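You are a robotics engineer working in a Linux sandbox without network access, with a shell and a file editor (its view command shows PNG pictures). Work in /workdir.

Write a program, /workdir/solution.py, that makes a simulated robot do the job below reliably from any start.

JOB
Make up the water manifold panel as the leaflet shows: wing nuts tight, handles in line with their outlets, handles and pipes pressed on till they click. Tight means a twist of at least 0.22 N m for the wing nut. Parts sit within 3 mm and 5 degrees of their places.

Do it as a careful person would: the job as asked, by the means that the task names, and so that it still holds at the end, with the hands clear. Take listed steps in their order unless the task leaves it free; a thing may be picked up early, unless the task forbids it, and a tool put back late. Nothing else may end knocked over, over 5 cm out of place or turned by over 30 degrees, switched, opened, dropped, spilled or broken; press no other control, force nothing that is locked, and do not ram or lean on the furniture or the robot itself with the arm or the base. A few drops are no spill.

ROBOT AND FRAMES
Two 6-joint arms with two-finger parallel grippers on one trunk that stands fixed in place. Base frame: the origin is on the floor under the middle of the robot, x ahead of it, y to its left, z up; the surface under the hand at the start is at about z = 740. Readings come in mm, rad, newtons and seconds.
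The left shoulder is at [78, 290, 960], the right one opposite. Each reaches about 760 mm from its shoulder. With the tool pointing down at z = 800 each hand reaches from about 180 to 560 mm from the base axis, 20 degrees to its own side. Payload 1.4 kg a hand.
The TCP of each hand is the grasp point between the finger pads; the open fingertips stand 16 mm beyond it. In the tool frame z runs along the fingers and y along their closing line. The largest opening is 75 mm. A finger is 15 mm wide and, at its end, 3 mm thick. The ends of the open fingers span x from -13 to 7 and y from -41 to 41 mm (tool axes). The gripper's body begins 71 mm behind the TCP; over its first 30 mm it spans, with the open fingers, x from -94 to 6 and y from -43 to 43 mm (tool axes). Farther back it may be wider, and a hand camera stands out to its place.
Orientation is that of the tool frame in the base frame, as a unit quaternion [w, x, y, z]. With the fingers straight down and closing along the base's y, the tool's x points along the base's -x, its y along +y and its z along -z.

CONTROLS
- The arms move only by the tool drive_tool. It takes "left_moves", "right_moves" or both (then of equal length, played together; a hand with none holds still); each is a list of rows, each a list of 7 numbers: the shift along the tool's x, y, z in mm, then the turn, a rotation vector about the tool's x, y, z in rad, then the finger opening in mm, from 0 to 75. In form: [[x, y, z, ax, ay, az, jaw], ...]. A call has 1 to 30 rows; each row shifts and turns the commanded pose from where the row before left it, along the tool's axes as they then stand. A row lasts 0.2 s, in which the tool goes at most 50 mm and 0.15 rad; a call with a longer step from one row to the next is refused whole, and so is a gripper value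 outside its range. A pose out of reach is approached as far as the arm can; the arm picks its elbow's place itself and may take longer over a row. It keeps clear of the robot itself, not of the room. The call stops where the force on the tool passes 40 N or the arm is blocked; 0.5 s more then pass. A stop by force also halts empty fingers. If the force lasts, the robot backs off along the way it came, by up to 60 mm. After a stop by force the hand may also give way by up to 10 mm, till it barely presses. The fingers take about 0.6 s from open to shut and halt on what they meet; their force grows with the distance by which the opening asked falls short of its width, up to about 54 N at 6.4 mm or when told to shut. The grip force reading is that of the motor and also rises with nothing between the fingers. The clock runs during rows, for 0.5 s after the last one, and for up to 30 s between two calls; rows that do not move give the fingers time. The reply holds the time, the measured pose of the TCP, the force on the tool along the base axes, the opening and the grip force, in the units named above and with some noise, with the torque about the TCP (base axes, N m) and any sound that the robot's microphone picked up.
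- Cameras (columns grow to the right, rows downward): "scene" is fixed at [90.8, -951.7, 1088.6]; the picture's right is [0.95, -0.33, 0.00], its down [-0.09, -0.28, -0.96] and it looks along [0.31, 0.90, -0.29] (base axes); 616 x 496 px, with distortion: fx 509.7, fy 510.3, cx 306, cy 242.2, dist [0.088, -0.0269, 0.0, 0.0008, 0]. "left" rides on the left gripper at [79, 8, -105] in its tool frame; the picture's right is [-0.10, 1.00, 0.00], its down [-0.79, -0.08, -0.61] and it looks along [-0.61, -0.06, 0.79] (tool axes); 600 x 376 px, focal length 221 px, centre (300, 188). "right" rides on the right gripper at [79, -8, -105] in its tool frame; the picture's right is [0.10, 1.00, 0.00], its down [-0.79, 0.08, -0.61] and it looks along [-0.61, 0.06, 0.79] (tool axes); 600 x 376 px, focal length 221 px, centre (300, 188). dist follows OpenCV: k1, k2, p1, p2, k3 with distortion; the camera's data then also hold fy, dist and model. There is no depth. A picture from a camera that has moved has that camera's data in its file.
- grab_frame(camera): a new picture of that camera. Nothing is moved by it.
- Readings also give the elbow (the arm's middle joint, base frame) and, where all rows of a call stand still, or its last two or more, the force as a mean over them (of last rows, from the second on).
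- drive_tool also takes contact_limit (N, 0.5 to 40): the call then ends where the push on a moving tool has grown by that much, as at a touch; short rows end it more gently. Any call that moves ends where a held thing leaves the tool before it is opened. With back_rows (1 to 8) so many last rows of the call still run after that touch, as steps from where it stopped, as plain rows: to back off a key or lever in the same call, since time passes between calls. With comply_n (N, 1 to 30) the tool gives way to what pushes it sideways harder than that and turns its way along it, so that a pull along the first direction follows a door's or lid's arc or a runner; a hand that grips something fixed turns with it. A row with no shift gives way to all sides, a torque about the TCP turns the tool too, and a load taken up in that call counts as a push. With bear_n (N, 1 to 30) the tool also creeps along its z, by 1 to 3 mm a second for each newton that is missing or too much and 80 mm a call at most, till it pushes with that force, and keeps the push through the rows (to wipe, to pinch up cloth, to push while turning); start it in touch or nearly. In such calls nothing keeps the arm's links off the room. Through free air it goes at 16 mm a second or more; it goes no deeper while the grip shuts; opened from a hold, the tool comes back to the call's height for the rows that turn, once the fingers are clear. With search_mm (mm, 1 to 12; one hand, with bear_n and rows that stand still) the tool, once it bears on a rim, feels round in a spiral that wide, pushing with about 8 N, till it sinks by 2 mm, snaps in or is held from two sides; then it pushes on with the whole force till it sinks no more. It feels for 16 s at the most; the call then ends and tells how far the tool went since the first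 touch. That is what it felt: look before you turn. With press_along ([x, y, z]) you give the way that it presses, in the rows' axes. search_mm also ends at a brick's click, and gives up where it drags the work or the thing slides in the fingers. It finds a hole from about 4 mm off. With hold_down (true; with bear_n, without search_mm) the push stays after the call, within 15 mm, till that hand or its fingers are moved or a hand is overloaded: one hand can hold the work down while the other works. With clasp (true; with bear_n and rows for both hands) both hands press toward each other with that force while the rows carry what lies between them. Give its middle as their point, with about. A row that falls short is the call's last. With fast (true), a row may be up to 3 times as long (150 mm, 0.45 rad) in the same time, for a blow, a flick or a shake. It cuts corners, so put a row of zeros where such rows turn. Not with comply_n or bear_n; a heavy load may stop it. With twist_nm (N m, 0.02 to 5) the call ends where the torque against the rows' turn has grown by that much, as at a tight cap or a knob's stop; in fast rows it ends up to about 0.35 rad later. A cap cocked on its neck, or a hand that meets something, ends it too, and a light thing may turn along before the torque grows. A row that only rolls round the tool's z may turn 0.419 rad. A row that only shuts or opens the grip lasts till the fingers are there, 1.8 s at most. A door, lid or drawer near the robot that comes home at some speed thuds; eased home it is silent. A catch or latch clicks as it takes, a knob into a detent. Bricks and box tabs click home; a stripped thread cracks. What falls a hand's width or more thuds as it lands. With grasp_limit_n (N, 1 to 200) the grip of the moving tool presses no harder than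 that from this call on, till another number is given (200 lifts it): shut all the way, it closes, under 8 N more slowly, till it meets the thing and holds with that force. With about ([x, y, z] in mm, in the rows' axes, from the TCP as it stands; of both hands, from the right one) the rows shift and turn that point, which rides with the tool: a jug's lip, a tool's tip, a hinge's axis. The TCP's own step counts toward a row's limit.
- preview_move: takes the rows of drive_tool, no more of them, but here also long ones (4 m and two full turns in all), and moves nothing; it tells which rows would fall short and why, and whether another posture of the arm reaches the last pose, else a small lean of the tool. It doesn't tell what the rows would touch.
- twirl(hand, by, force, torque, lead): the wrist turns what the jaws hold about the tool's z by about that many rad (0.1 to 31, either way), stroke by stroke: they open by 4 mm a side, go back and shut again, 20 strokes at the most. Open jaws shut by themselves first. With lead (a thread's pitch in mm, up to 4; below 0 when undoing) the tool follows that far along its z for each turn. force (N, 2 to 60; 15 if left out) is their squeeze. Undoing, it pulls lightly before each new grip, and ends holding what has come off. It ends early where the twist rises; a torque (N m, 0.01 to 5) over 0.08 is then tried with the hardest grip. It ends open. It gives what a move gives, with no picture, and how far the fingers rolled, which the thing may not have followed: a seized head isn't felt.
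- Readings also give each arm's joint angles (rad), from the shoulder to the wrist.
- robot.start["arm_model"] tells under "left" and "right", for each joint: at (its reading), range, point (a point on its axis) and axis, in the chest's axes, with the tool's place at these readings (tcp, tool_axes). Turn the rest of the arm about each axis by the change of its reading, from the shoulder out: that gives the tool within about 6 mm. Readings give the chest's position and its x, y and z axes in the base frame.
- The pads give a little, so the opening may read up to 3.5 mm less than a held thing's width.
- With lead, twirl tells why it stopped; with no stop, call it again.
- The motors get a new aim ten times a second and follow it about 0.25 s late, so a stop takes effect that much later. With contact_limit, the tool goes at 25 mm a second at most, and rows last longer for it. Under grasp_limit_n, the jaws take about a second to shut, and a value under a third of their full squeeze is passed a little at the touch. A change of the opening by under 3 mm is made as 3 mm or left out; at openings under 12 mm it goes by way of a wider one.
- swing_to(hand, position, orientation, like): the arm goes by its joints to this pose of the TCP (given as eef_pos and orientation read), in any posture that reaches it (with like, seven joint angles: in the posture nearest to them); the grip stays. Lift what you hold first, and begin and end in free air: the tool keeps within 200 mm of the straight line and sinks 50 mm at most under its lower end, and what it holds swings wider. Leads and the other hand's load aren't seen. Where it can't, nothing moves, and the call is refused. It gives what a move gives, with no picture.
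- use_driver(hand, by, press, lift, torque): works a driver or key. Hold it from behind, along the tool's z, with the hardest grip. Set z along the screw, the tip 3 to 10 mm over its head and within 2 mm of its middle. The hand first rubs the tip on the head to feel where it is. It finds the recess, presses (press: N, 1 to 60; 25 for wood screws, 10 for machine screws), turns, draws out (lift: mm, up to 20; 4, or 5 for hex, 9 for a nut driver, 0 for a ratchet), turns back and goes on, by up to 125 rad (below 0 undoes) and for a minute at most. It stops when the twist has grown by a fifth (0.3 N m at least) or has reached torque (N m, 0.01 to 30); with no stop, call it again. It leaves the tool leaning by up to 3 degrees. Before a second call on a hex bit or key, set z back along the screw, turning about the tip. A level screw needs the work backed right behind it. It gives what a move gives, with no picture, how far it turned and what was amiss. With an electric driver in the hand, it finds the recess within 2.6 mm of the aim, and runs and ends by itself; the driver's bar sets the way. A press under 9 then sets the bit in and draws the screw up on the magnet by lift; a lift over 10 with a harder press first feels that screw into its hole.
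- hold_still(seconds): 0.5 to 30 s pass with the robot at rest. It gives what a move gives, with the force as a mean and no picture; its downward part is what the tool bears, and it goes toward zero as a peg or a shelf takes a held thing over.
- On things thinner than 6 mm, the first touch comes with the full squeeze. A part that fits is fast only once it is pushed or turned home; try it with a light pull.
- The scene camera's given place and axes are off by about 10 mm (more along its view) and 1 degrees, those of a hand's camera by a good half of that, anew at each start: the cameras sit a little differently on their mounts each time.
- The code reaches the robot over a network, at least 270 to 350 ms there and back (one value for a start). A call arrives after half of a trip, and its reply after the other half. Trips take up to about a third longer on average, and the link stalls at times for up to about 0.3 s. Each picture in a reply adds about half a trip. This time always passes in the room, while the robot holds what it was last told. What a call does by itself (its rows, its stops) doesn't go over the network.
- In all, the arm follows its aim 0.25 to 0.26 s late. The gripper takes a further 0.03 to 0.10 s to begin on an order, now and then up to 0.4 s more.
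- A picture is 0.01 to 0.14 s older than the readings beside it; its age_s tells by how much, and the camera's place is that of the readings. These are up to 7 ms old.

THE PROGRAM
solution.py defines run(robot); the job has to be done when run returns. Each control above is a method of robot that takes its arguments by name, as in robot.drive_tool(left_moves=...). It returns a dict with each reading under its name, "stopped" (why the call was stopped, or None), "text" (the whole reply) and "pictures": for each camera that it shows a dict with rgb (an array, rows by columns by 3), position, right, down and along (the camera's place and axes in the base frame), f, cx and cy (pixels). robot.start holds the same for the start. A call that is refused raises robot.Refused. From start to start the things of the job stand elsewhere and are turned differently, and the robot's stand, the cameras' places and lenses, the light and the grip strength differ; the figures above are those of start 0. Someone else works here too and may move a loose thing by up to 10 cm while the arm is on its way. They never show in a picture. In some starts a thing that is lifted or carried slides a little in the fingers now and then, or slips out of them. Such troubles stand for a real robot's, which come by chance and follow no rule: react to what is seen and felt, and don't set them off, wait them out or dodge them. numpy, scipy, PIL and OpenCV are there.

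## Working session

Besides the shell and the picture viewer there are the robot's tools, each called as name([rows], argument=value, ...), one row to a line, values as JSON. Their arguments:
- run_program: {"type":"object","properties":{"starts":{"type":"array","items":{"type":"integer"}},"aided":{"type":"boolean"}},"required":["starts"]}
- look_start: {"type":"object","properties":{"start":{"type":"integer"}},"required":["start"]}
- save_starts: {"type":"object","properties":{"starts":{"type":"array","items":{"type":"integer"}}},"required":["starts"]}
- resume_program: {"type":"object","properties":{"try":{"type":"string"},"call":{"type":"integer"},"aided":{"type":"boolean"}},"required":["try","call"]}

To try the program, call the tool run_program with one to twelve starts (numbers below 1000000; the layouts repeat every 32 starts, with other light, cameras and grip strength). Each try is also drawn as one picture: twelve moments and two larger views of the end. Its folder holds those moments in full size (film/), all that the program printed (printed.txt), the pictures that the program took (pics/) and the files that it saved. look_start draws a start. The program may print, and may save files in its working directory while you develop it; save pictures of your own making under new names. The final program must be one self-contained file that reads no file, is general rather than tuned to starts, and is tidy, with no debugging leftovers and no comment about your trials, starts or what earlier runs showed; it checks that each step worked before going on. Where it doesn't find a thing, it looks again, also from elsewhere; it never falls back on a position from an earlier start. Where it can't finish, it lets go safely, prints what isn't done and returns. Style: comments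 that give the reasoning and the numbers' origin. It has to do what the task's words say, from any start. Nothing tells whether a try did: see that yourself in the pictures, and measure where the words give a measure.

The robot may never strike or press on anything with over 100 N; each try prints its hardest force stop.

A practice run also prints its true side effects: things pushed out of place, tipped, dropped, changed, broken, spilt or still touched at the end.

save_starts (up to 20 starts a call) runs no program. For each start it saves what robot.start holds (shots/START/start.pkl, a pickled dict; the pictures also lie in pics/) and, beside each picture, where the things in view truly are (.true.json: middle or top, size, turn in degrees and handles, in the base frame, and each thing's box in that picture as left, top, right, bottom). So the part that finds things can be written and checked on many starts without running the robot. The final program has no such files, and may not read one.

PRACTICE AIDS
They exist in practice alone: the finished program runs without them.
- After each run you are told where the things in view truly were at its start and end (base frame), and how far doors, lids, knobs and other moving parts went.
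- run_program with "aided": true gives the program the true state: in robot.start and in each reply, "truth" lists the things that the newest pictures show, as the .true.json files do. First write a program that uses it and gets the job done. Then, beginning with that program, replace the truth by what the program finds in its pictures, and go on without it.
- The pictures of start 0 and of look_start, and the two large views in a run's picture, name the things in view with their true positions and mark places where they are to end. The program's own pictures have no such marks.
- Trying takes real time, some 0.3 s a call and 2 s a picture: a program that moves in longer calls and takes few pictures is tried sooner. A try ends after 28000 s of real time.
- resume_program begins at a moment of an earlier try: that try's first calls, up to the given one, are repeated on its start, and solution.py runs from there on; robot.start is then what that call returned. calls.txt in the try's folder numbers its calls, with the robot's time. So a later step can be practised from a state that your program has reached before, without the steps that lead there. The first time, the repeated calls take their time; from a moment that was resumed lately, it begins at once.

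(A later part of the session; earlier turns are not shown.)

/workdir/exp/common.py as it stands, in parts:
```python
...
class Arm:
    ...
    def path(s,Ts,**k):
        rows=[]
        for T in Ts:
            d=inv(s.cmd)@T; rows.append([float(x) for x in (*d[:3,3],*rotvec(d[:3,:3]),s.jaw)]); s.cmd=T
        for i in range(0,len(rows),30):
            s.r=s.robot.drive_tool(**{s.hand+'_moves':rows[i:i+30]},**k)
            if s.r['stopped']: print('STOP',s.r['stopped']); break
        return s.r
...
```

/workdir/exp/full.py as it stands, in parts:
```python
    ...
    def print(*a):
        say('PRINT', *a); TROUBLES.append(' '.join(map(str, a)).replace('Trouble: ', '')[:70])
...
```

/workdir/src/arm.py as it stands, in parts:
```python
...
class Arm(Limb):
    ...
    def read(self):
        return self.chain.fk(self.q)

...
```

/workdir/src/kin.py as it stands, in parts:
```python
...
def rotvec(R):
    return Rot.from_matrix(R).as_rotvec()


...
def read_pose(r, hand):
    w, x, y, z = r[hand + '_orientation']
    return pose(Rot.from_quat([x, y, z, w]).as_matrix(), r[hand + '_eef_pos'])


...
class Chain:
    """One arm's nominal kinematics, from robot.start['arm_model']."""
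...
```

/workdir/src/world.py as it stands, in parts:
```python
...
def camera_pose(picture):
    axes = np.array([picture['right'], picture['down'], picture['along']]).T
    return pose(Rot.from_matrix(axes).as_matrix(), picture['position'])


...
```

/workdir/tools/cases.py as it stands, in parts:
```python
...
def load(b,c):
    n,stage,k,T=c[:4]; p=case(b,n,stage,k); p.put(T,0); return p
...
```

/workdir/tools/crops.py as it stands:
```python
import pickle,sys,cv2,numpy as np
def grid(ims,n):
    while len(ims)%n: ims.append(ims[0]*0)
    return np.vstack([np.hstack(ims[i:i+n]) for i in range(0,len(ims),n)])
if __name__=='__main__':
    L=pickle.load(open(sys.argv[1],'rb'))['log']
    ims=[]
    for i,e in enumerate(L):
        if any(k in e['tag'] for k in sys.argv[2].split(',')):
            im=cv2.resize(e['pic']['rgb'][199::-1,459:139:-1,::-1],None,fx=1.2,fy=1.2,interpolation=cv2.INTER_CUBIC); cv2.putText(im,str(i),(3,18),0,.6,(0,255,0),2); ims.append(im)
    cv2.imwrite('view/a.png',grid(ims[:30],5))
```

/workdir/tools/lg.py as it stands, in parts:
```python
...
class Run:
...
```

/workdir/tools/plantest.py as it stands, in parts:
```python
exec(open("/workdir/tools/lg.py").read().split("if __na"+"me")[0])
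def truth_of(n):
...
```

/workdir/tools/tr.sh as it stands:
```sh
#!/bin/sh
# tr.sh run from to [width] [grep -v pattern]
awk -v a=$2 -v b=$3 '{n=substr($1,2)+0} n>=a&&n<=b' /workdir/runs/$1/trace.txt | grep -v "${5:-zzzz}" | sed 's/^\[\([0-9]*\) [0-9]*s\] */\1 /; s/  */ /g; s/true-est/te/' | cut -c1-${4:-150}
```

```bash
cd /workdir; sh tools/tr.sh 029_start29 1239 1275 150 | head -50; cat exp/full.py
```

```text
1239 look 253 l pan 0.86 blupip 0.70 [ 2.3 2.2 31.3] t0.2 y-0.1 true?
1240 settle l [-0.6 1.1 -1.3 0.2 0.2 0. ] lead [ 1. 1. -6. 0. 2. 1.]
1241 settle l [ 1.8 -0.4 1.3 -0.3 -0.3 -0. ] lead [ 2. 1. 3. 3. -1. 3.]
1242 settle l [-0.7 0.9 -0.9 0.1 0.1 -0.1] lead [ -0. 4. -11. 5. 0. 2.]
1243 settle l [ 0.9 0.2 0.6 -0.1 -0.1 -0. ] lead [ 2. 1. 0. 1. -0. 2.]
1244 look 254 l pan 0.85 blupip 0.72 [ 2. 2.7 25.7] t0.2 y0.1 true?
1245 settle l [-0.5 -0.4 -0.1 -0.1 0.1 -0.2] lead [-0. 1. -1. 1. 3. 3.]
1246 look 255 l pan 0.85 blupip 0.71 [ 1. 3. 25.] t0.3 y0.2 true?
1247 settle l [ 0.7 -1.3 0.8 -0.1 -0.1 -0.2] lead [-1. -3. 8. -2. 0. 2.]
1248 settle l [ 0.1 0.8 -1. 0.2 0.2 -0.1] lead [ 1. -3. 2. -4. 1. 3.]
1249 look 256 l pan 0.86 blupip 0.72 [ 0.6 3.2 24.2] t0.5 y-0.1 true?
1250 down [ 0.1 2.1 18.9] t0.3 y-0.1 push 0 F [-0.2, -1.2, 3.4] 
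1251 down [ 0.3 1.6 18.2] t0.6 y-0.1 push 0 F [-4.7, 6.4, 1.5] 
1252 down [-0.1 1.9 18.2] t0.4 y-0.1 push 3 F [-3.9, 3.9, 4.0] 
1253 down [ 0.4 3. 18. ] t0.8 y-0.2 push 6 F [-5.5, 6.6, 5.3] 
1255 down [-0.1 2.4 23.8] t0.4 y-0.0 push 0 F [5.9, -7.9, 1.1] 
1256 look 257 l pan 0.87 blupip 0.73 [ 0.8 5.1 23.8] t0.7 y0.2 true?
1257 settle l [ 1.1 -0.7 1.6 -0.2 -0.3 -0.2] lead [ 0. 2. 2. 2. -2. 4.]
1258 settle l [ 1.2 -0.3 0.4 -0.1 -0.1 0. ] lead [ 1. -1. 4. 1. -0. 1.]
1259 down [-0.3 2.6 19.2] t0.5 y-0.0 push 0 F [-2.0, 2.2, 1.0] 
1260 down [-0. 2.9 18.6] t0.6 y-0.2 push 0 F [-6.4, 8.0, 1.6] 
1261 down [ 0.1 3.3 19. ] t0.6 y0.1 push 3 F [2.8, -5.5, 7.7] 
1262 down [-0.6 3.2 18.8] t0.8 y-0.0 push 6 F [-4.9, 6.4, 4.6] 
1264 down [-0.7 1.6 23.8] t0.5 y-0.1 push 0 F [-1.5, 2.1, -2.3] 
1265 look 258 l pan 0.88 blupip 0.72 [ 0.7 4.3 23.9] t0.7 y-0.1 true?
1266 settle l [ 0.1 -0.2 -0.4 -0. 0.1 -0.3] lead [ 1. -0. -0. 0. 2. 5.]
1267 down [-0.4 2. 19.2] t0.5 y-0.1 push 0 F [-6.6, 7.4, -0.3] 
1268 down [ 0.3 2. 18.6] t0.5 y-0.2 push 0 F [1.2, -3.5, 8.0] 
1269 down [ 0.4 2.4 18.7] t0.6 y-0.2 push 3 F [-6.7, 7.0, 1.2] 
1270 down [-0. 3. 18.6] t0.9 y-0.2 push 6 F [-0.3, -1.1, 7.4] 
1272 down [-0.1 2.2 24.2] t0.5 y-0.2 push 0 F [-1.1, -0.5, -2.2] 
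1273 look 259 l pan 0.85 blupip 0.68 [ 0.7 4.4 24.5] t0.7 y-0.3 true?
1274 settle l [-0.8 0.5 -1.7 0.4 0.1 -0.2] lead [-1. -2. -2. -2. -2. 3.]
1275 settle l [ 0.1 0.3 -0.6 0.2 -0. -0.4] lead [-0. 0. -4. 1. -3. 6.]
_print = print; SEAT = [None]; NSTEP = [0]; TROUBLES = []
def rel(b, part):
    """truth of the part in the true panel's frame (middle), yaw and tilt"""
    T = b.robot.truth or []; P = [t for t in T if 'panel' in t['name']]
    if P: b.true_panel = P[0]
    if not hasattr(b, 'true_panel'): return ''
    P = b.true_panel; words = part.name.split(); c = [t for t in T if all(w in t['name'] for w in words)]
    if not c: return ''
    R = spin(UP, np.radians(P['yaw'] + 90)); mine = carry(inv(b.panel.T), part.middle[None])[0]
    f = lambda t: (np.array(t['centre']) - [*P['centre'][:2], 772]) @ R
    t = min(c, key=lambda t: np.linalg.norm(f(t) - mine))
    return 'true-est %s yaw %d tilt %d' % ((f(t) - mine).round(1), (t['yaw'] - P['yaw'] + 90) % 180 - 90, t['tilt']) if np.linalg.norm(f(t) - mine) < 30 else 'true?'
def ms(b, part, seat): s, t, y = b.miss(part, seat); return '%s t%.1f y%.1f' % (s.round(1), t, y)
def job_hooks():
    global print
    def print(*a):
        say('PRINT', *a); TROUBLES.append(' '.join(map(str, a)).replace('Trouble: ', '')[:70])
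    NOTE.append(lambda b, arm: (ms(b, arm.held, SEAT[0]) + ' ' + rel(b, arm.held)) if arm.held is not None and SEAT[0] is not None else rel(b, WATCH[0] or arm.held) if WATCH[0] or arm.held else '')
    @hook(Job, 'attempt')
    def _(f, b, step, *a):
        say('STEP', step.__name__, *[getattr(x, 'name', '') for x in a[:1]]); ok = f(b, step, *a)
        if ok and step.__name__ != 'park': NSTEP[0] += 1; mark(b, '%02d' % NSTEP[0])
        dump()
        if len(TROUBLES) >= MOST[0] or os.path.exists('/workdir/STOP') or os.path.exists('STOP'): raise KeyboardInterrupt
        return ok
    @hook(Hands, 'route')
    def _(f, b, part, *a):
        t = time.time(); r = f(b, part, *a)
        say('ROUTE', part.name, part.middle.round(), 'tilt %.0f cost %.1f' % (np.degrees(np.arccos(part.T[2, 2].clip(-1, 1))), r.cost), r.arm.hand, 'w', part.kind.width[r.way], 'd', part.kind.depth[r.way], 'lean', np.degrees([lean_of(part.T @ r.pick), lean_of(r.target @ r.hold)]).round(), 'goal', r.goal, r.target[:3, 3].round(), '%.0fs' % (time.time() - t)); return r
    @hook(Hands, 'shove')
    def _(f, b, part): say('SHOVE', part.name, part.middle.round()); f(b, part); say('SHOVED', part.middle.round())
    @hook(Hands, 'take')
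    def _(f, b, r): SEAT[0] = None; ROUTE[0] = r; f(b, r); ROUTE[0] = None
    @hook(Arm, 'grip')
    def _(f, a, o):
        r = ROUTE[0]; e = err(a.T, r.part.T @ r.pick) if r and o == 0 else None; f(a, o)
        if e is not None: say(' grip', e, a.opening)
    @hook(Hands, 'offer')
    def _(f, b, arm, seat, mouth): SEAT[0] = seat; f(b, arm, seat, mouth)
    @hook(Arm, 'settle')
    def _(f, a, T, shake=3):
        f(a, T, shake)
        if shake < 2: say(' down' if shake else ' press', ms(BENCH[0], a.held, SEAT[0]) if SEAT[0] is not None and a.held else err(a.T, T), 'push %.0f' % (((a.held.kind.mass if a.held else 0) - a.load) * 9.81), 'F', a.reply.get(a.hand + '_mean force', a.reply[a.hand + '_force']), a.sounds)
        else: say(' settle', a.hand[0], err(a.T, T), 'lead', ((a.lead - a.sag(a.q)) * 1000).round(), *(['trim', (a.trim * np.ones(6) * 1000).round()] if a.load > 0 else []))
    @hook(Arm, 'take_aim')
    def _(f, a):
        T, t = a.T, a.reply['time']; f(a)
        if apart(T, a.T)[0] > 3 or a.reply['time'] == t: say(' AIM moved', err(a.T, T), a.reply['time'] - t)
    @hook(Job, 'check')
    def _(f, b, part, seat, *a): say('CHECK', part.name, ms(b, part, seat), rel(b, part)); f(b, part, seat, *a)
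    @hook(Job, 'plan_stroke')
    def _(f, b, nut, snug):
        p = f(b, nut, snug); PLAN[0] = '%s w%.0f d%.0f lean %.0f plan %.2f' % (p[0].hand[0], nut.kind.width[p[1]], nut.kind.depth[p[1]], np.degrees(lean_of(nut.T @ p[2])), p[3][-1]); return p
    @hook(Job, 'stroke')
    def _(f, b, nut, snug):
        FOLLOW[0] = ''; out = f(b, nut, snug); say('STROKE', PLAN[0], out, 'z %.1f' % (inv(b.panel.T) @ nut.T)[2, 3], FOLLOW[0]); return out
    @hook(Arm, 'follow')
    def _(f, a, way, **how):
        out = f(a, way, **how); FOLLOW[0] += ' %.0fN/%.2f' % (np.linalg.norm(a.reply[a.hand + '_force']), a.reply[a.hand + '_ft_torque'][2]); return out
MOST = [14]; RESUME = [None]; ROUTE = [None]; PLAN = [None]; FOLLOW = ['']
MORE.append(job_hooks)
def experiment(robot):
    try:
        if RESUME[0]: NSTEP[0] = int(RESUME[0][-6:-4]); resumed(robot, RESUME[0], Job).build()
        else: RUN(robot)
    except KeyboardInterrupt: _print('ABORTED')
    finally: _print(len(TROUBLES) - 1, 'troubles:', '; '.join(TROUBLES[:6] + TROUBLES[6:][-2:]))
```

```bash
cd /workdir; cat src/world.py
```

```text
# ---------------------------------------------------------------- where things are

def adjoint(T):
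    """Turns a small motion (turn, shift) in T's own axes into one about the base's origin."""
    A = np.zeros((6, 6))
    A[:3, :3] = A[3:, 3:] = T[:3, :3]
    A[3:, :3] = np.cross(np.eye(3), T[:3, 3]) @ T[:3, :3]
    return A


def nudge(step):
    return pose(rot(step[:3]), step[3:])


def spread(up, yaw, tilt, level, height):
    """The covariance of a pose, from its deviations about and along an axis and across it."""
    along = np.outer(up, up)
    across = np.eye(3) - along
    return block_diag(yaw ** 2 * along + tilt ** 2 * across, height ** 2 * along + level ** 2 * across)


def scatter(cov, count):
    scale = np.sqrt(np.diag(cov).clip(1e-18))
    size, axes = np.linalg.eigh(cov / np.outer(scale, scale))
    return DICE.normal(size=(count, len(cov))) * np.sqrt(size.clip(0)) @ axes.T * scale


class Thing:
    """A rigid body whose pose is kept relative to its carrier: the room, another thing or a hand."""

    def __init__(self, world, name, shape, size=6, rough=False):
        self.world, self.name, self.shape, self.rough = world, name, shape, rough
        self.local, self.carrier = None, None
        self.misses = 0   # in how many pictures in a row it was not where I thought
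        self.slot = world.allot(self, size)

    @property
    def T(self):
        return self.local if self.carrier is None else self.carrier.T @ self.local

    def shift(self, step):
        if len(step) and self.local is not None:
            self.local = self.local @ nudge(step)

    def jacobian(self):
        J = np.zeros((6, len(self.world.P))) if self.carrier is None else self.carrier.jacobian()
        if self.slot.stop > self.slot.start:
            J[:, self.slot] = adjoint(self.T)
        return J

    def put(self, T, cov, carrier=None):
        """Starts the estimate afresh at this pose in the base frame."""
        self.carrier, self.local = carrier, T if carrier is None else inv(carrier.T) @ T
        P = self.world.P
        P[self.slot] = P[:, self.slot] = 0
        P[self.slot, self.slot] = cov

    def loosen(self, cov):
        self.world.P[self.slot, self.slot] += cov


class Ghost:
    """A shape at a pose relative to a thing, outside the filter."""
    rough = False

    def __init__(self, shape, local, carrier):
        self.shape, self.local, self.carrier = shape, local, carrier

    @property
    def T(self):
        return self.carrier.T @ self.local


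class Limb:
    """An arm as it truly stands: the readings, corrected by what its pictures have shown.

    The errors are the base's pose, each joint's zero and give under weight, a passing
    error in each joint that fades as the arm moves on, and the camera's seat."""
    BASE, ZERO, GIVE, PLAY, MOUNT = (slice(i, i + 6) for i in range(0, 30, 6))
    USUAL = np.r_[0, -0.015, 0, 0, 0, 0, np.zeros(6), 0, 0.001, 0.001, 0.008, 0.015, 0.005, np.zeros(12)]
    SIGMA = np.r_[[0.015] * 3, [6] * 3, [0.03] * 6, 0, 0.001, 0.002, 0.008, 0.01, 0.01,
                  0.0015, 0.0015, 0.0015, 0.003, 0.003, 0.003, [0.008] * 3, [5.5] * 3]
    MASSES = 1.5, 1.0, 0.5, 0.4, 0.7   # kg, upper arm to gripper, as is usual for such an arm

    def __init__(self, world, start, hand):
        self.world, self.hand = world, hand
        self.chain = Chain(start, hand)
        self.mount = inv(self.chain.home) @ camera_pose(start['pictures'][hand])
        self.slot = world.allot(self, 30)
        self.play = slice(self.slot.start + self.PLAY.start, self.slot.start + self.PLAY.stop)
        self.error = self.USUAL.copy()
        world.P[self.slot, self.slot] = np.diag(self.SIGMA ** 2)
        self.q = self.q_seen = self.chain.at.copy()
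        self.load, self._T, self.balance = 0.0, None, np.ones(3, "f4")
        self.opening = np.inf
        self.fingers, self.palm = Thing(world, 'fingers', None, 0), Thing(world, 'palm', palm_shape(), 0, rough=True)
        for part in self.fingers, self.palm:
            part.carrier, part.local = self, np.eye(4)
        self.set(self.q, start[hand + '_opening'])

    def set(self, q, opening=None):
        self.q, self._T = np.array(q), None
        if opening is not None and abs(opening - self.opening) > 0.05:
            self.opening, self.fingers.shape = opening, fingers_shape(max(opening, 0))

    def shift(self, step):
        self.error, self._T = self.error + step, None

    def _joints(self, q):
        F = np.array(self.chain.frames(q))
        points = np.einsum('jab,jb->ja', F[:, :3, :3], self.chain.point) + F[:, :3, 3]
        return points, np.einsum('jab,jb->ja', F[:, :3, :3], self.chain.axis), F[-1] @ self.chain.home

    def _torques(self, q):
        """What gravity puts on each joint, in N m."""
        p, axes, T = self._joints(q)
        centres = np.array([(p[1] + p[2]) / 2, (p[2] + p[3]) / 2, p[4], p[5], carry(T, np.array([[-40, 0, -95]]))[0], T[:3, 3]])
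        weight = np.array([*self.MASSES, self.load])[:, None] * -9.81e-3 * UP
        return np.array([np.cross(centres[max(j - 1, 0):] - p[j], weight[max(j - 1, 0):]).sum(0) @ axes[j] for j in range(6)])

    def _bend(self, q):
        return self.error[self.ZERO] + self.error[self.PLAY] + self.error[self.GIVE] * self._torques(q)

    def _base(self):
        foot = pose(None, self.chain.point[0])
        return foot @ nudge(self.error[self.BASE]) @ inv(foot)

    def true(self, q):
        return self._base() @ self.chain.fk(q + self._bend(q))

    def reading(self, T):
        """The joint readings at which the tool truly has this pose."""
        true = self.chain.ik(inv(self._base()) @ T)[0]
        return true - self._bend(true - self._bend(true))

    def room(self, T):
        """How far from the joints' limits these true poses are, in rad."""
        true, _ = self.chain.ik(inv(self._base()) @ T)
        q = true - self._bend(self.q)
        limits = np.minimum(q - self.chain.lo, self.chain.hi - q).min(-1)
        # A nearly straight elbow cannot be placed finely, and what reach is left goes with the square of its bend.
        return np.minimum(limits, ((q[..., 2] - self.chain.zero[2]) ** 2 - 0.38 ** 2) / 2)

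    @property
    def T(self):
        if self._T is None:
            self._T = self.true(self.q)
        return self._T

    @property
    def lens(self):
        return self.mount @ nudge(self.error[self.MOUNT])

    @property
    def camera(self):
        return self.T @ self.lens

    def jacobian(self, camera=False):
        p, axes, _ = self._joints(self.q + self._bend(self.q))
        joints = adjoint(self._base()) @ np.hstack([axes, np.cross(p, axes)]).T
        J = np.zeros((6, len(self.world.P)))
        J[:, self.slot] = np.hstack([adjoint(self._base() @ pose(None, self.chain.point[0])), joints,
                                     joints * self._torques(self.q), joints, adjoint(self.camera) * camera])
        return J

    def loosen(self, times):
        self.world.P[self.play, self.play] += np.diag((times * self.SIGMA[self.PLAY]) ** 2)

    def age(self):
        """Lets the passing error fade by the way that the arm has gone since the last picture."""
        keep = 0.95 * np.exp(-np.linalg.norm(self.q - self.q_seen) / 0.5)
        self.q_seen = self.q.copy()
        self.world.P[self.play] *= keep
        self.world.P[:, self.play] *= keep
        self.loosen(np.sqrt(1 - keep ** 2))
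        self.error[self.PLAY] *= keep
        self._T = None


def camera_pose(picture):
    axes = np.array([picture['right'], picture['down'], picture['along']]).T
    return pose(Rot.from_matrix(axes).as_matrix(), picture['position'])


# The tint of each stuff (red against green, yellow against blue) and how far it strays.
TINTS = {RED: (0.35, 0.23, 0.13, 0.13), BLUE: (-0.09, -0.28, 0.06, 0.11), WOOD: (0.08, 0.17, 0.04, 0.055),
         MAT: (-0.01, 0.035, 0.03, 0.05), GREY: (0.02, 0.045, 0.035, 0.05), STEEL: (0.03, 0.05, 0.06, 0.09),
         BRASS: (0.12, 0.32, 0.09, 0.12), BLACK: (0.015, 0.04, 0.04, 0.055), HAND: (0.01, 0.01, 0.09, 0.12)}


def tint(rgb):
    r, g, b = np.moveaxis(np.asarray(rgb, 'f4'), -1, 0)
    total = r + g + b + 12   # the 12 calms the grain in the darkest pixels
    return np.stack([(r - g) / total, (r + g - 2 * b) / total / 3 ** 0.5], -1)


def gloom(rgb):
    """From 0 to 1: how far a pixel may be black stuff whatever its tint, as that mirrors what is near."""
    return 1 / (1 + (rgb.sum(-1, keepdims=True) / 150) ** 2)


class View:
    """One picture of a hand's camera."""

    def __init__(self, limb, picture):
        self.limb, self.rgb = limb, np.ascontiguousarray(picture['rgb'][..., :3])
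        self.f = picture['f']
        self.centre = np.array([picture['cx'], picture['cy']]) - 0.5   # pixel centres lie on whole numbers
        self.size = np.array(self.rgb.shape[1::-1])
        self.q = limb.chain.ik(camera_pose(picture) @ inv(limb.mount))[0]
        self.report = {}   # for each thing the share of its edges that were matched, and their length
        self.light = 250   # the sum of the mat's three colours; about this, where no mat is in sight

    @property
    def floats(self):
        return self.rgb.astype('f4')

    def anchor(self, thing):
        """Keeps the camera's pose relative to a thing, so that it follows later corrections."""
        self.ground, self.local = thing, inv(thing.T) @ self.limb.camera
        self.fingers = [Ghost(part.shape, inv(thing.T) @ part.T, thing) for part in (self.limb.fingers, self.limb.palm)]

    @property
    def camera(self):
        return self.ground.T @ self.local

    def share(self, *things):
        """The matched share of these things' edges, or None where too little of them is in sight."""
        seen = np.array([self.report[t] for t in things if t in self.report]).reshape(-1, 2)
        return np.average(seen[:, 0], weights=seen[:, 1]) if seen[:, 1].sum() > 25 else None

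    def project(self, p):
        return p[..., :2] / np.maximum(p[..., 2:], 1) * self.f + self.centre

    def rays(self, uv):
        return unit(np.concatenate([(uv - self.centre) / self.f, np.ones(uv.shape[:-1] + (1,))], -1))

    def inside(self, uv, margin=2):
        return ((uv >= margin) & (uv <= self.size - 1 - margin)).all(-1)


def cast(things, eye, rays):
    """Distance, stuff, normal and index of the thing that each ray meets first."""
    depth, stuff = np.full(len(rays), np.inf), np.zeros(len(rays), int)
    normal, which = np.zeros_like(rays), np.full(len(rays), -1)
    for k, thing in enumerate(things):
        T = thing.T
        d, s, n = thing.shape.cast((eye - T[:3, 3]) @ T[:3, :3], rays @ T[:3, :3])
        first = d < depth
        depth[first], stuff[first], normal[first], which[first] = d[first], s[first], n[first] @ T[:3, :3].T, k
    return depth, stuff, normal, which


class Edges:
    """The things' edges as a camera should see them, and the edges near them in its picture."""

    def __init__(self, view, things, reach):
        C, scenery = view.limb.camera, things + [t for t in view.limb.world.things() if t not in things]
        found = []
        for k, thing in enumerate(things):
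            M = inv(C) @ thing.T
            e = thing.shape.edges[thing.shape.outline(inv(M)[:3, 3])]
            p = carry(M, e[:, 0])
            uv = view.project(p)
            run = view.project(p + e[:, 1] @ M[:3, :3].T) - uv
            found.append(np.c_[np.full(len(p), k), p, uv, run][(p[:, 2] > 25) & view.inside(uv, 3)])
        a = np.vstack(found)
        length = np.linalg.norm(a[:, 6:], axis=1) + 1e-9
        n = a[:, [7, 6]] * [1, -1] / length[:, None]
        uv = a[:, 4:6]
        rays = view.rays(np.vstack([uv, uv - 0.9 * n, uv + 0.9 * n])) @ C[:3, :3].T
        depth, stuff, normal, which = cast(scenery, C[:3, 3], rays)
        stuff, normal, which = stuff.reshape(3, -1), normal.reshape(3, -1, 3), which.reshape(3, -1)
        border = (stuff[1] != stuff[2]) | (which[1] != which[2]) & (stuff[1] != HAND)
        crease = ~border & ((normal[1] * normal[2]).sum(1) < 0.5) & (stuff[1] != HAND)
        keep = (depth[:len(a)] > np.linalg.norm(a[:, 1:4], axis=1) - 0.5) & (border | crease)
        keep &= (which[1:] == a[:, 0]).any(0) & ~np.array([t.rough for t in scenery] + [False])[which[1:]].any(0)
        self.which, self.uv, self.n = a[keep, 0].astype(int), uv[keep], n[keep]
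        # Neighbours closer than 2.5 pixels tell the same. Creases are rounded and count less, but for
        # the black bars': those are their clearest edges, and easily taken for their outline.
        self.stuff, self.sharp = stuff[1:, keep], (border | (stuff[1] == BLACK))[keep]
        self.weight = np.minimum(length[keep] / 2.5, 1) * np.where(self.sharp, 1, 0.2)
        p = a[keep, 1:4]
        pull = np.c_[self.n, -(self.n * p[:, :2]).sum(1) / p[:, 2]] * view.f / p[:, 2:] @ C[:3, :3].T
        self.points = carry(C, p)
        self.J = np.c_[np.cross(self.points, pull), pull]   # pixels across the edge for a motion about the origin
        if len(p):
            self._search(view, reach)

    def _search(self, view, reach):
        t = np.arange(-np.ceil(reach) - 3, np.ceil(reach) + 3.1, 0.5)
        at = (self.uv[:, None] + self.n[:, None] * t[:, None]).astype('f4')
        line = cv2.remap(view.floats, at, None, cv2.INTER_CUBIC, borderMode=cv2.BORDER_REPLICATE).clip(0)
        slope = np.linalg.norm(gaussian_filter1d(line, 1.3, 1, order=1), axis=2) * 2
        smooth = gaussian_filter1d(line, 1.3, 1)
        tints = tint(smooth * view.limb.balance)
        left, mid, right = slope[:, 4:-6], slope[:, 5:-5], slope[:, 6:-4]
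        self.offset = t[5:-5] + (0.25 * (left - right) / np.minimum(left + right - 2 * mid, -1e-3)).clip(-0.3, 0.3)
        # An edge counts by its contrast, and by how well the colours 2 pixels to either side suit the model.
        faint = 2.5 + 0.025 * smooth[:, 5:-5].sum(2)
        self.score = ((mid >= left) & (mid > right)) * mid ** 2 / (mid ** 2 + faint ** 2)
        table = np.array([TINTS.get(s, (0, 0, 9, 9)) for s in range(HAND + 1)], 'f4')
        sides, usual = (tints[:, 1:-9], tints[:, 9:-1]), table[self.stuff][:, :, None]
        wanted = (usual[1] - usual[0])[..., :2] * (usual[..., 2:] < 1).all(0)
        size = (wanted ** 2).sum(2) + 1e-9
        dark = gloom(smooth)
        for seen, own, toward, stuff, dim in zip(sides, usual, (wanted, -wanted), self.stuff, (dark[:, 1:-9], dark[:, 9:-1])):
            off = (seen - own[..., :2]) * (1 - dim * (stuff == BLACK)[:, None, None])
            off -= toward * ((off * toward).sum(2) / size).clip(0, 0.35)[..., None]   # colour bleeds over an edge
            self.score *= (0.08 + np.exp(-0.5 * ((off / own[..., 2:]) ** 2).sum(2))).clip(0, 0.5) / 0.5
        darker = (self.stuff[0] == HAND) * 1. - (self.stuff[1] == HAND)   # the fingers are darker than most things
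        self.score *= np.where(darker[:, None] * (smooth[:, 9:-1] - smooth[:, 1:-9]).sum(2) < 0, 0.3, 1)
        share = ((sides[1] - sides[0]) * wanted).sum(2) / size
        self.score *= np.where(size > 0.01, (share * 3.5).clip(0.03, 1), 1)

    def pick(self, expected, width):
        """Each sample's best edge within about this width of where it is expected, and its score."""
        vote = self.score * np.exp(-0.5 * ((self.offset - expected[:, None]) / width[:, None]) ** 2)
        best = np.arange(len(vote)), vote.argmax(1)
        return self.offset[best], self.score[best]

    def trial(self, rows, mean, cov, doubt):
        """The motion that puts most samples on edges, by ever narrower random trials, and that share."""
        J, middle = self.J[rows], self.score.shape[1] // 2
        x, width = mean + scatter(cov, int(min(500 * doubt, 5000))), min(0.6 * doubt, 3.5)
        while True:
            table = gaussian_filter1d(maximum_filter1d(self.score[rows], 2 * int(width * 1.3) + 1, 1), width, 1)
            table[:, [0, -1]] = 0
            at = np.rint(2 * x @ J.T + middle).astype(int).clip(0, 2 * middle)
            share = table[np.arange(len(J)), at] @ self.weight[rows] / self.weight[rows].sum()
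            x = x[np.argsort(-share)[:50]]
            if width < 0.9:
                return x[0], share.max()
            near = np.linalg.solve(np.eye(6) + cov @ J.T @ J * 6 / len(J) / width ** 2, cov)
            x, width = np.vstack([x, np.repeat(x, 30, 0) + scatter(near, 1500)]), width * 0.75


class World:
    """One Kalman filter over the errors of both arms and the poses of all things."""

    def __init__(self):
        self.P, self.members = np.zeros((0, 0)), []

    def allot(self, member, size):
        self.members.append(member)
        self.P = np.pad(self.P, (0, size))
        return slice(len(self.P) - size, len(self.P))

    def things(self):
        return [m for m in self.members if isinstance(m, Thing) and m.local is not None]

    def shift(self, step):
        for member in self.members:
            member.shift(step[member.slot])

    def save(self):
        return self.P.copy(), [m.error.copy() if isinstance(m, Limb) else m.local for m in self.members]

    def restore(self, saved):
        self.P = saved[0].copy()
        for member, state in zip(self.members, saved[1]):
            if isinstance(member, Limb):
                member.shift(state - member.error)
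            else:
                member.local = state

    def _solve(self, H, b):
        used = np.nonzero(H.any(0))[0]
        gain = self.P[:, used] @ np.linalg.inv(np.eye(len(used)) + H[np.ix_(used, used)] @ self.P[np.ix_(used, used)])
        return gain @ b[used], gain @ H[np.ix_(used, used)] @ self.P[used]

    def measure(self, J, miss, sigma):
        """A plain update: rows J of the state miss what was measured by so much."""
        step, gained = self._solve(J.T @ J / sigma ** 2, J.T @ miss / sigma ** 2)
        self.shift(step)
        self.P -= (gained + gained.T) / 2

    def _guess(self, edges, groups):
        """A first estimate for the fit: the things are tried in turn, the largest first."""
        P, estimate = self.P.copy(), np.zeros(len(self.P))
        for thing, rows, A in sorted(groups, key=lambda group: -edges.weight[group[1]].sum()):
            rows = np.nonzero(rows & edges.sharp)[0]
            rows = rows[::len(rows) // 150 + 1]
            mean, cov, J = A @ estimate, A @ P @ A.T, edges.J[rows]
            doubt = np.sqrt(((J @ cov) * J).sum() / max(len(rows), 1))
            if doubt > 0.8 and len(rows) > 12:
                motion, share = edges.trial(rows, mean, cov, doubt)
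                if share > 0.3:
                    H = 12 * J.T @ J / len(rows)
                    gain = P @ A.T @ np.linalg.solve(H @ cov + np.eye(6), H)
                    estimate, P = estimate + gain @ (motion - mean), P - gain @ A @ P
        return estimate

    def fit(self, view, things, rounds=2, reach=18):
        """Fits the things' edges to a picture; returns each one's matched share and edge length."""
        limb = view.limb
        total, gained, width, report = np.zeros(len(self.P)), 0 * self.P, 3.5, {}
        for turn in range(rounds):
            edges = Edges(view, things, 3 if turn else reach)
            if not len(edges.uv):
                break
            lens = limb.jacobian(camera=True)
            groups = [(things[k], edges.which == k, things[k].jacobian() - lens) for k in np.unique(edges.which)]
            estimate = total if turn else self._guess(edges, groups)
            doubt, expected = np.zeros((2, len(edges.uv)))
            for thing, rows, A in groups:
                doubt[rows] = ((edges.J[rows] @ (A @ self.P @ A.T)) * edges.J[rows]).sum(1)
                expected[rows] = edges.J[rows] @ (A @ (estimate - total))
            doubt = 1 + 2 * np.sqrt(doubt.clip(0))
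            for _ in range(4):
                near = np.minimum(doubt, width)
                offset, score = edges.pick(expected, near)
                weight = edges.weight * score / (1 + (2 * (offset - expected) / near) ** 2) ** 2 / 0.5 ** 2
                weight *= edges.sharp | (near < 2)
                H, b = np.zeros_like(self.P), np.zeros(len(self.P))
                for thing, rows, A in groups:
                    JW = edges.J[rows].T * weight[rows]
                    info = JW @ edges.J[rows]
                    soft = np.linalg.inv(np.eye(6) + info @ self._shared(edges.points[rows], view))
                    H += A.T @ soft @ info @ A
                    b += A.T @ soft @ JW @ offset[rows]
                estimate, gained = self._solve(H, b + H @ total)
                for thing, rows, A in groups:
                    expected[rows] = edges.J[rows] @ (A @ (estimate - total))
                width = max(width * 0.85, 1.2)
            self.shift(estimate - total)
            total = estimate
            offset, score = edges.pick(expected, np.ones(len(expected)))
            good = np.minimum(score * 2, 1) * (abs(offset - expected) < 1)
            report = {thing: (np.average(good[rows], weights=edges.weight[rows]), edges.weight[rows].sum() * 2.5)
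                      for thing, rows, A in groups}
        self.P -= (gained + gained.T) / 2
        return report

    def even_out(self, view):
        """Sets the camera's white balance so that the mat has its usual tint."""
        uv = np.mgrid[10:view.size[0]:12, 5:view.size[1]:12].reshape(2, -1).T
        C = view.limb.camera
        mat = uv[cast(self.things(), C[:3, 3], view.rays(uv) @ C[:3, :3].T)[1] == MAT]
        if len(mat) > 40:
            rgb = view.floats[mat[:, 1], mat[:, 0]] + 4
            view.light = np.median(rgb.sum(1))
            gains = np.array([0.34, 0.35, 0.31]) / np.median(rgb / rgb.sum(1, keepdims=True), 0)
            view.limb.balance += 0.4 * (gains.clip(0.85, 1.15) - view.limb.balance).astype('f4')

    @staticmethod
    def _shared(points, view):
        """The error that all edges of a thing share in one picture (blur, light, my models): 0.25 pixel."""
        middle = points.mean(0)
        sight = middle - view.limb.camera[:3, 3]
        mm = 0.25 * np.linalg.norm(sight) / view.f
        size = points.std(0).sum() * 1.5 + 3
        A = adjoint(pose(None, middle))
        deep = max(mm * np.linalg.norm(sight) / size, mm)
        return A @ spread(unit(sight), 0.5 * mm / size, mm / size, mm, deep) @ A.T
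```

```bash
cd /workdir; cat tools/lg.py; OMP_NUM_THREADS=1 python3 tools/lg.py 029_start29 "[255,256,257,258,278,279]" "z=4,crop=(230,70,370,230),n=3"
```

```text
import sys,os,glob,json; os.chdir('/workdir'); sys.path.insert(0,'tools')
for f in 'head kin solid shapes world find space arm plan work hands job'.split():
    if os.path.exists(f'src/{f}.py'): exec(compile(open(f'src/{f}.py').read(),f'src/{f}.py','exec'))
exec(open('exp/debug.py').read())
from crops import grid
def say(*a): print(*a)
class Run:
    def __init__(s,name):
        s.dir=(glob.glob(f'runs/{name}')+glob.glob(f'runs/{name}*'))[0]; s.L=pickle.load(open(s.dir+'/log.pkl','rb')); s.start=s.L['start']; s._b=None
        s.pics=[c[0] for c in s.L['calls'] if c[1]=='grab_frame']; s.files=sorted((f for f in glob.glob(s.dir+'/pics/*.png') if not os.path.basename(f).startswith('000')),key=lambda f:int(os.path.basename(f).split('_')[0]))[-len(s.pics):]
    @property
    def b(s):
        if s._b is None: s._b=globals().get('Job',Lookout)(s)
        return s._b
    def picture(s,call):
        f=s.files[s.pics.index(call)]; p=json.load(open(f[:-4]+'.json')); p['rgb']=cv2.imread(f)[...,::-1]; return p
    def view(s,i):
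        e=s.L['views'][i]; import copy; restore(s.b,copy.deepcopy(e)); a=s.b.arms[e['hand']=='right']; v=View(a,s.picture(e['call'])); v.anchor(s.b.panel if s.b.tray.local is None else s.b.tray); return v
    def show(s,i,z=3,crop=(170,40,430,230),dots=True):
        v=s.view(i); im=overlay(s.b.world,v,z,crop=crop,dots=dots); cv2.putText(im,str(i),(3,18),0,.6,(255,255,0),2); return im
def overlay(w,v,s=3,things=None,crop=None,dots=True):
    things=things or [t for t in w.things() if t.name!='palm']
    e=Edges(v,things,3); im=cv2.resize(v.rgb[...,::-1],None,fx=s,fy=s,interpolation=cv2.INTER_CUBIC)
    im=(255*(im/255)**.75).astype('u1')
    if len(e.uv) and dots:
        o,sc=e.pick(np.zeros(len(e.uv)),np.ones(len(e.uv)))
        for u,a,b in zip(e.uv,o,sc): cv2.circle(im,tuple(((u+.5)*s).astype(int)),0 if s<3 else 1,(255,0,255) if abs(a)>1 else (0,255,0) if b>.3 else (0,255,255),-1)
    if crop: im=im[int(crop[1]*s):int(crop[3]*s),int(crop[0]*s):int(crop[2]*s)]
    return im[::-1,::-1].copy()
if __name__=='__main__':
    r=Run(sys.argv[1]); I=eval(sys.argv[2]); k=eval('dict(%s)'%(sys.argv[3] if len(sys.argv)>3 else '')); n=k.pop('n',2)
    cv2.imwrite('view/a.png',grid([r.show(i,**k) for i in I],n))
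```

View /workdir/view/a.png

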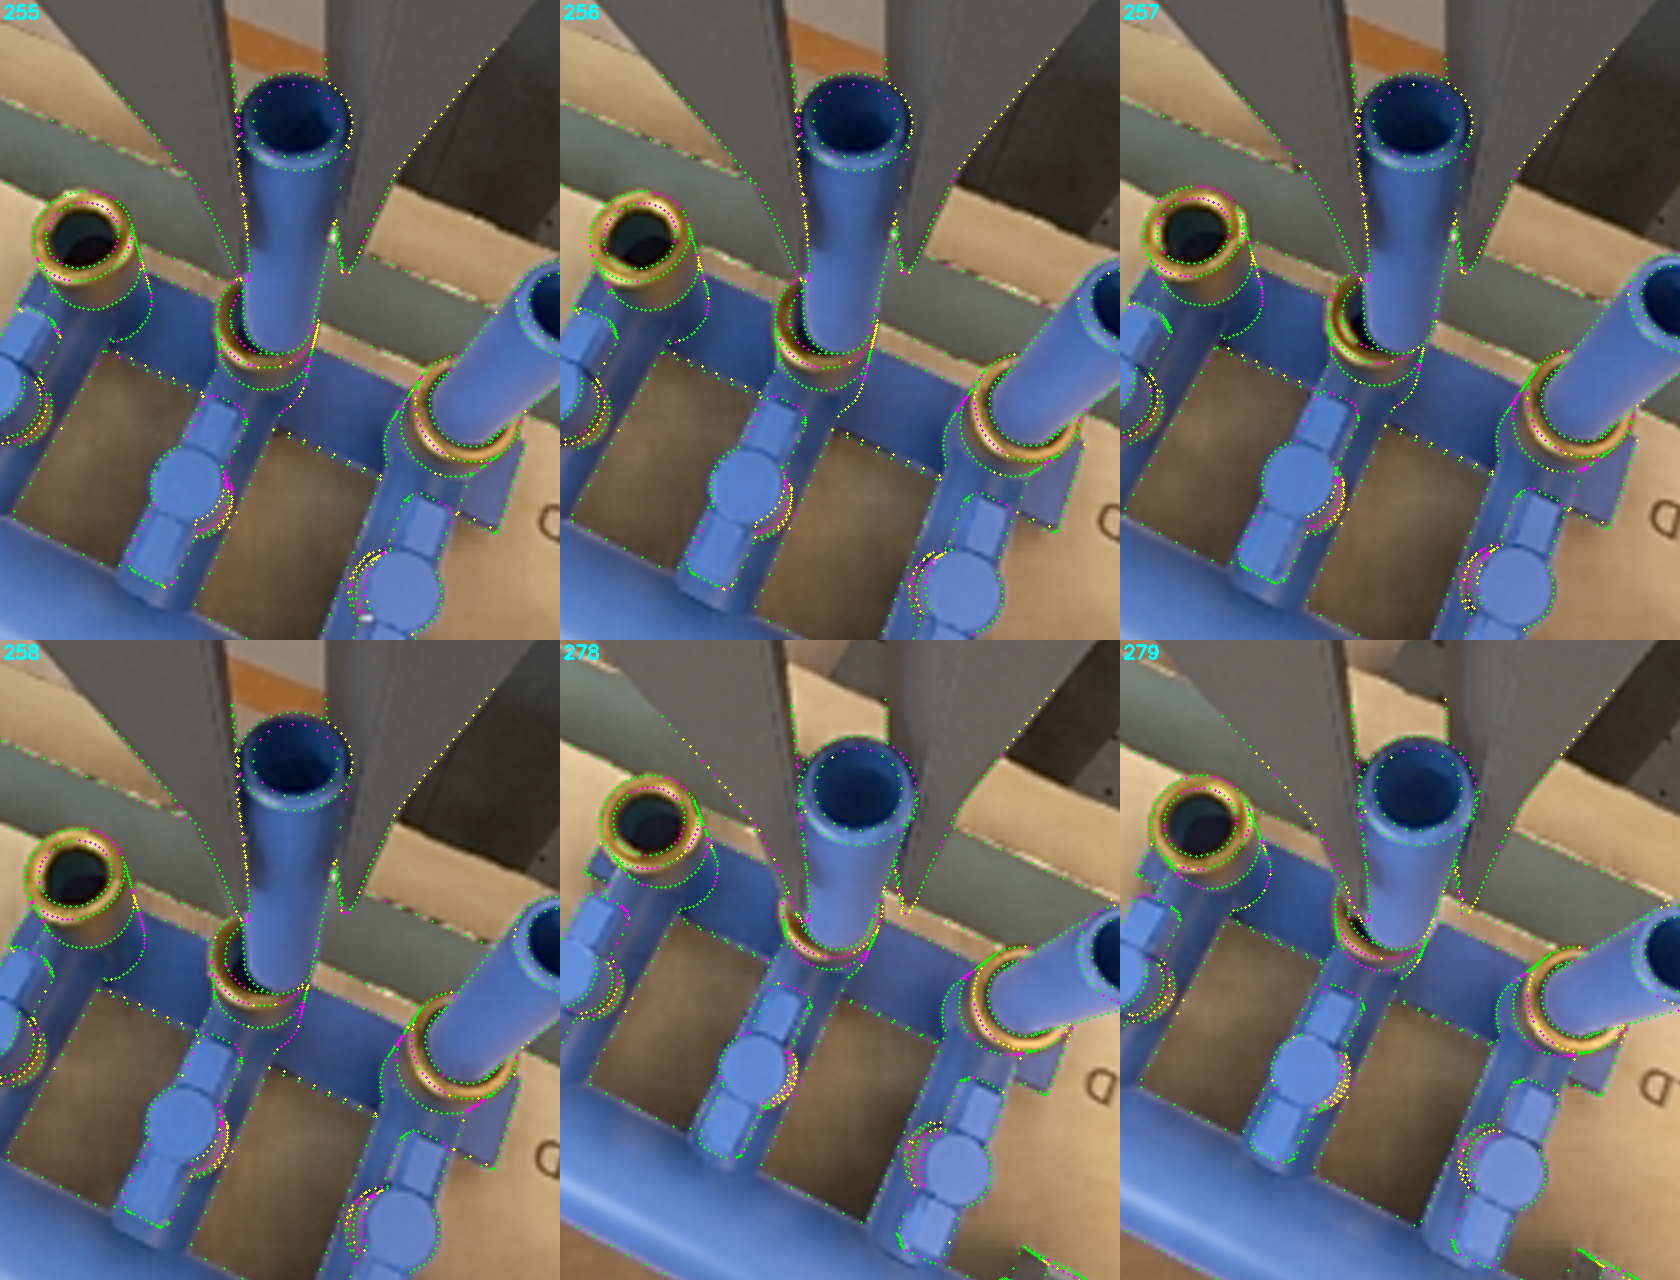

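```bash
cd /workdir; cat src/kin.py; cat > tools/mountoff.py <<'E'
exec(open("/workdir/tools/lg.py").read().split("if __na"+"me")[0])
for name in sorted(os.path.basename(d) for d in glob.glob('runs/'+sys.argv[1])):
    try: r=Run(name)
    except Exception as e: continue
    if len(r.files)<20: continue
    last={}; out={'left':[],'right':[]}
    for n,f,k,o in r.L['calls']:
        if f!='grab_frame': last=o
        elif last:
            h=k['camera']; p=json.load(open(r.files[r.pics.index(n)][:-4]+'.json'))
            M=inv(read_pose(last,h))@camera_pose(p); out[h].append(M)
    for h in out:
        M0=inv(Chain(r.start,h).home)@camera_pose(r.start['pictures'][h]); M1=inv(read_pose(r.start,h))@camera_pose(r.start['pictures'][h])
        d=np.array([np.r_[(M@inv(M0))[:3,3],rotvec((M@inv(M0))[:3,:3])*1000] for M in out[h]])
        print(name,h,'median',np.median(d,0).round(1),'mad',np.median(abs(d-np.median(d,0)),0).round(1),'start reading',(M1@inv(M0))[:3,3].round(1))
E
OMP_NUM_THREADS=1 python3 tools/mountoff.py '02[789]_*'
```

```text
def unit(v):
    v = np.asarray(v, float)
    return v / np.linalg.norm(v, axis=-1, keepdims=True)


def rot(v):
    return Rot.from_rotvec(np.asarray(v, float)).as_matrix()


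def rotvec(R):
    return Rot.from_matrix(R).as_rotvec()


def pose(R=None, p=(0, 0, 0)):
    T = np.eye(4)
    if R is not None:
        T[:3, :3] = R
    T[:3, 3] = p
    return T


def read_pose(r, hand):
    w, x, y, z = r[hand + '_orientation']
    return pose(Rot.from_quat([x, y, z, w]).as_matrix(), r[hand + '_eef_pos'])


DOWN = np.diag([-1., 1, -1])
UP = np.array([0., 0, 1])


def spin(axis, angle):
    """Rotation matrices about one unit axis (Rodrigues), for any shape of angles."""
    K = np.cross(np.eye(3), axis)
    a = np.asarray(angle, float)[..., None, None]
    return np.eye(3) + np.sin(a) * K + (1 - np.cos(a)) * (K @ K)


class Chain:
    """One arm's nominal kinematics, from robot.start['arm_model']."""
    REAL = [0, 1, 3, 4, 5, 6]   # the model's third joint has no range

    def __init__(self, start, hand):
        m = start['arm_model'][hand]
        chest = np.array(start['chest position'], float)
        self.at = np.array(m['at'])[self.REAL]
        self.lo, self.hi = np.array(m['range'])[self.REAL].T
        self.point = np.array(m['point'])[self.REAL] + chest
        self.axis = unit(np.array(m['axis'])[self.REAL])
        self.home = pose(Rot.from_matrix(np.array(m['tool_axes']).T).as_matrix(), m['tcp'] + chest)
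        P, A = self.point, self.axis
        wrist = P[5] + A[5] * ((P[4] - P[5]) @ A[5])
        self.wrist = (inv(self.home) @ np.append(wrist, 1))[:3]
        self.links = np.linalg.norm([P[2] - P[1], P[3] - P[2], wrist - P[3]], axis=1)
        self.shoulder = np.linalg.norm((P[1] - P[0])[:2]), P[1, 2]
        radial = np.cross(A[1], UP)
        self.sense = np.sign([A[0, 2], 1, 1, 1, A[4] @ radial, A[5] @ self.home[:3, 2]])
        self.zero = self.at - self.sense * self._angles(self.home)[0]

    def frames(self, q):
        """The motion of each link from the model's posture, for joint angles (..., 6)."""
        q = np.asarray(q, float)
        T, out = np.eye(4), []
        for j in range(6):
            S = np.zeros(q.shape[:-1] + (4, 4))
            S[..., :3, :3] = R = spin(self.axis[j], q[..., j] - self.at[j])
            S[..., :3, 3] = self.point[j] - R @ self.point[j]
            S[..., 3, 3] = 1
            T = T @ S
            out.append(T)
        return out

    def fk(self, q):
        return self.frames(q)[-1] @ self.home

    def _angles(self, T):
        R, p = T[..., :3, :3], T[..., :3, 3]
        w = p + R @ self.wrist - self.point[0] * [1, 1, 0]
        az = np.arctan2(w[..., 1], w[..., 0])
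        out = np.stack([np.cos(az), np.sin(az), 0 * az], -1)
        side = np.cross(UP, out)
        sx, sy, sz = np.moveaxis(np.einsum('...i,...ij->...j', side, R), -1, 0)
        pitch = np.pi - np.arctan2((R[..., 2] * out).sum(-1), -R[..., 2, 2])
        a, b, c = self.links
        r = np.hypot(w[..., 0], w[..., 1]) - self.shoulder[0] - c * np.sin(pitch)
        h = w[..., 2] - self.shoulder[1] - c * np.cos(pitch)
        span = np.hypot(r, h)
        bend = np.arccos(np.clip((span ** 2 - a * a - b * b) / (2 * a * b), -1, 1))
        lift = np.arctan2(r, h) - np.arctan2(b * np.sin(bend), a + b * np.cos(bend))
        q = [az, lift, bend, pitch - lift - bend, np.arcsin(np.clip(sz, -1, 1)), np.arctan2(sx, sy)]
        return np.stack(q, -1), a + b - span

    def ik(self, T):
        """Joint angles for tool poses (..., 4, 4), and the room left to the nearest limit in rad.

        The stretched elbow counts as a limit, at 100 mm of spare reach to the radian."""
        q, spare = self._angles(T)
        q = self.zero + self.sense * q
        return q, np.minimum(np.minimum(q - self.lo, self.hi - q).min(-1), spare / 100)
027_start15 left median [ 0.8  0.2 -0.1 -0.2 -0.5 -0.9] mad [0.3 0.2 0.2 1.  0.7 0.6] start reading [ 0.3  0.  -0.1]
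027_start15 right median [ 0.   0.1  0.2 -0.   0.4 -0.4] mad [0.3 0.2 0.2 0.8 0.8 0.6] start reading [0.2 0.2 0.1]
027_start16 left median [-0.1 -0.2  0.1  1.1 -0.1 -0.4] mad [0.4 0.5 0.1 0.9 0.8 0.6] start reading [ 0.1  0.3 -0. ]
027_start16 right median [-0.  -0.4  0.1  1.  -0.1 -0.2] mad [0.4 0.3 0.2 0.7 1.1 0.6] start reading [-0.1  0.1  0. ]
027_start24 left median [ 0.5  1.4  0.  -0.5  0.1 -0.4] mad [0.4 0.6 0.2 0.7 0.8 0.6] start reading [-0.2  0.2  0.1]
027_start24 right median [-1.   0.3 -0.4 -0.5 -0.7 -0.2] mad [0.3 0.4 0.1 0.7 0.7 0.6] start reading [-0.3  0.2 -0. ]
027_start5 left median [-0.2 -0.1 -0.3 -0.2 -0.1 -0.2] mad [0.4 0.5 0.1 0.6 0.6 0.5] start reading [0.1 0.  0.2]
027_start5 right median [-0.4 -0.   0.2 -0.2  0.   0. ] mad [0.3 0.2 0.2 0.7 0.6 0.6] start reading [ 0.   0.2 -0. ]
028_start24 left median [-0.7  0.6  0.  -0.2 -0.3 -0.7] mad [0.5 0.3 0.2 0.6 0.6 0.7] start reading [-0.2  0.2  0.1]
028_start24 right median [-1.   0.2 -0.4 -0.2 -0.6 -0.4] mad [0.4 0.3 0.1 0.7 0.7 0.6] start reading [-0.3  0.2 -0. ]
028_start5 left median [ 0.1 -0.6 -0.4 -0.1  0.2  0.1] mad [0.3 0.6 0.1 0.7 0.6 0.5] start reading [0.1 0.  0.2]
028_start5 right median [-0.1 -0.1  0.2  0.1  0.1 -0.1] mad [0.5 0.2 0.2 0.6 0.6 0.6] start reading [ 0.   0.2 -0. ]
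028_start6 left median [ 0.4 -0.1  0.1  0.2  0.6 -0.1] mad [0.3 0.6 0.2 0.7 1.  0.5] start reading [ 0.1 -0.1 -0.1]
028_start6 right median [-0.3 -0.2 -0.1  0.3  0.3 -0. ] mad [0.3 0.2 0.1 0.7 0.8 0.6] start reading [-0.1 -0.1 -0.1]
028_start8 left median [ 0.  -0.4 -0.1  0.1  0.1  0. ] mad [0.4 0.3 0.2 0.8 0.6 0.6] start reading [-0.1  0.1  0. ]
028_start8 right median [-0.1  0.   0.2  0.1 -0.1  0. ] mad [0.4 0.2 0.2 0.6 0.8 0.5] start reading [ 0.   0.2 -0. ]
029_start19 left median [-0.2  0.5 -0.1 -0.2 -1.1 -0.7] mad [0.8 0.3 0.1 0.8 1.5 0.6] start reading [ 0.3  0.1 -0. ]
029_start19 right median [-0.5  0.2 -0.2 -0.4 -0.5 -0.6] mad [0.2 0.4 0.2 1.1 0.9 0.7] start reading [-0.1  0.2 -0. ]
029_start29 left median [ 0.8 -0.8  0.1  1.3  0.9  0.4] mad [0.9 0.9 0.2 1.3 1.1 0.6] start reading [ 0.1 -0.   0.1]
029_start29 right median [-0.1 -0.4  0.3  1.  -0.6  0.2] mad [0.5 0.3 0.3 0.9 1.2 0.6] start reading [ 0.1 -0.1 -0.1]
029_start6 left median [ 0.4 -0.2  0.1  0.1  0.3 -0.1] mad [0.2 0.4 0.2 0.8 0.8 0.9] start reading [ 0.1 -0.1 -0.1]
029_start6 right median [-0.3 -0.1 -0.   0.5  0.5 -0.1] mad [0.4 0.3 0.2 0.8 0.8 0.6] start reading [-0.1 -0.1 -0.1]
029_start8 left median [-0.1 -0.3 -0.  -0.  -0.1  0.3] mad [0.3 0.2 0.2 0.7 0.7 0.5] start reading [-0.1  0.1  0. ]
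029_start8 right median [-0.2 -0.1  0.1 -0.1 -0.1 -0.1] mad [0.3 0.2 0.2 0.7 0.6 0.5] start reading [ 0.   0.2 -0. ]
```

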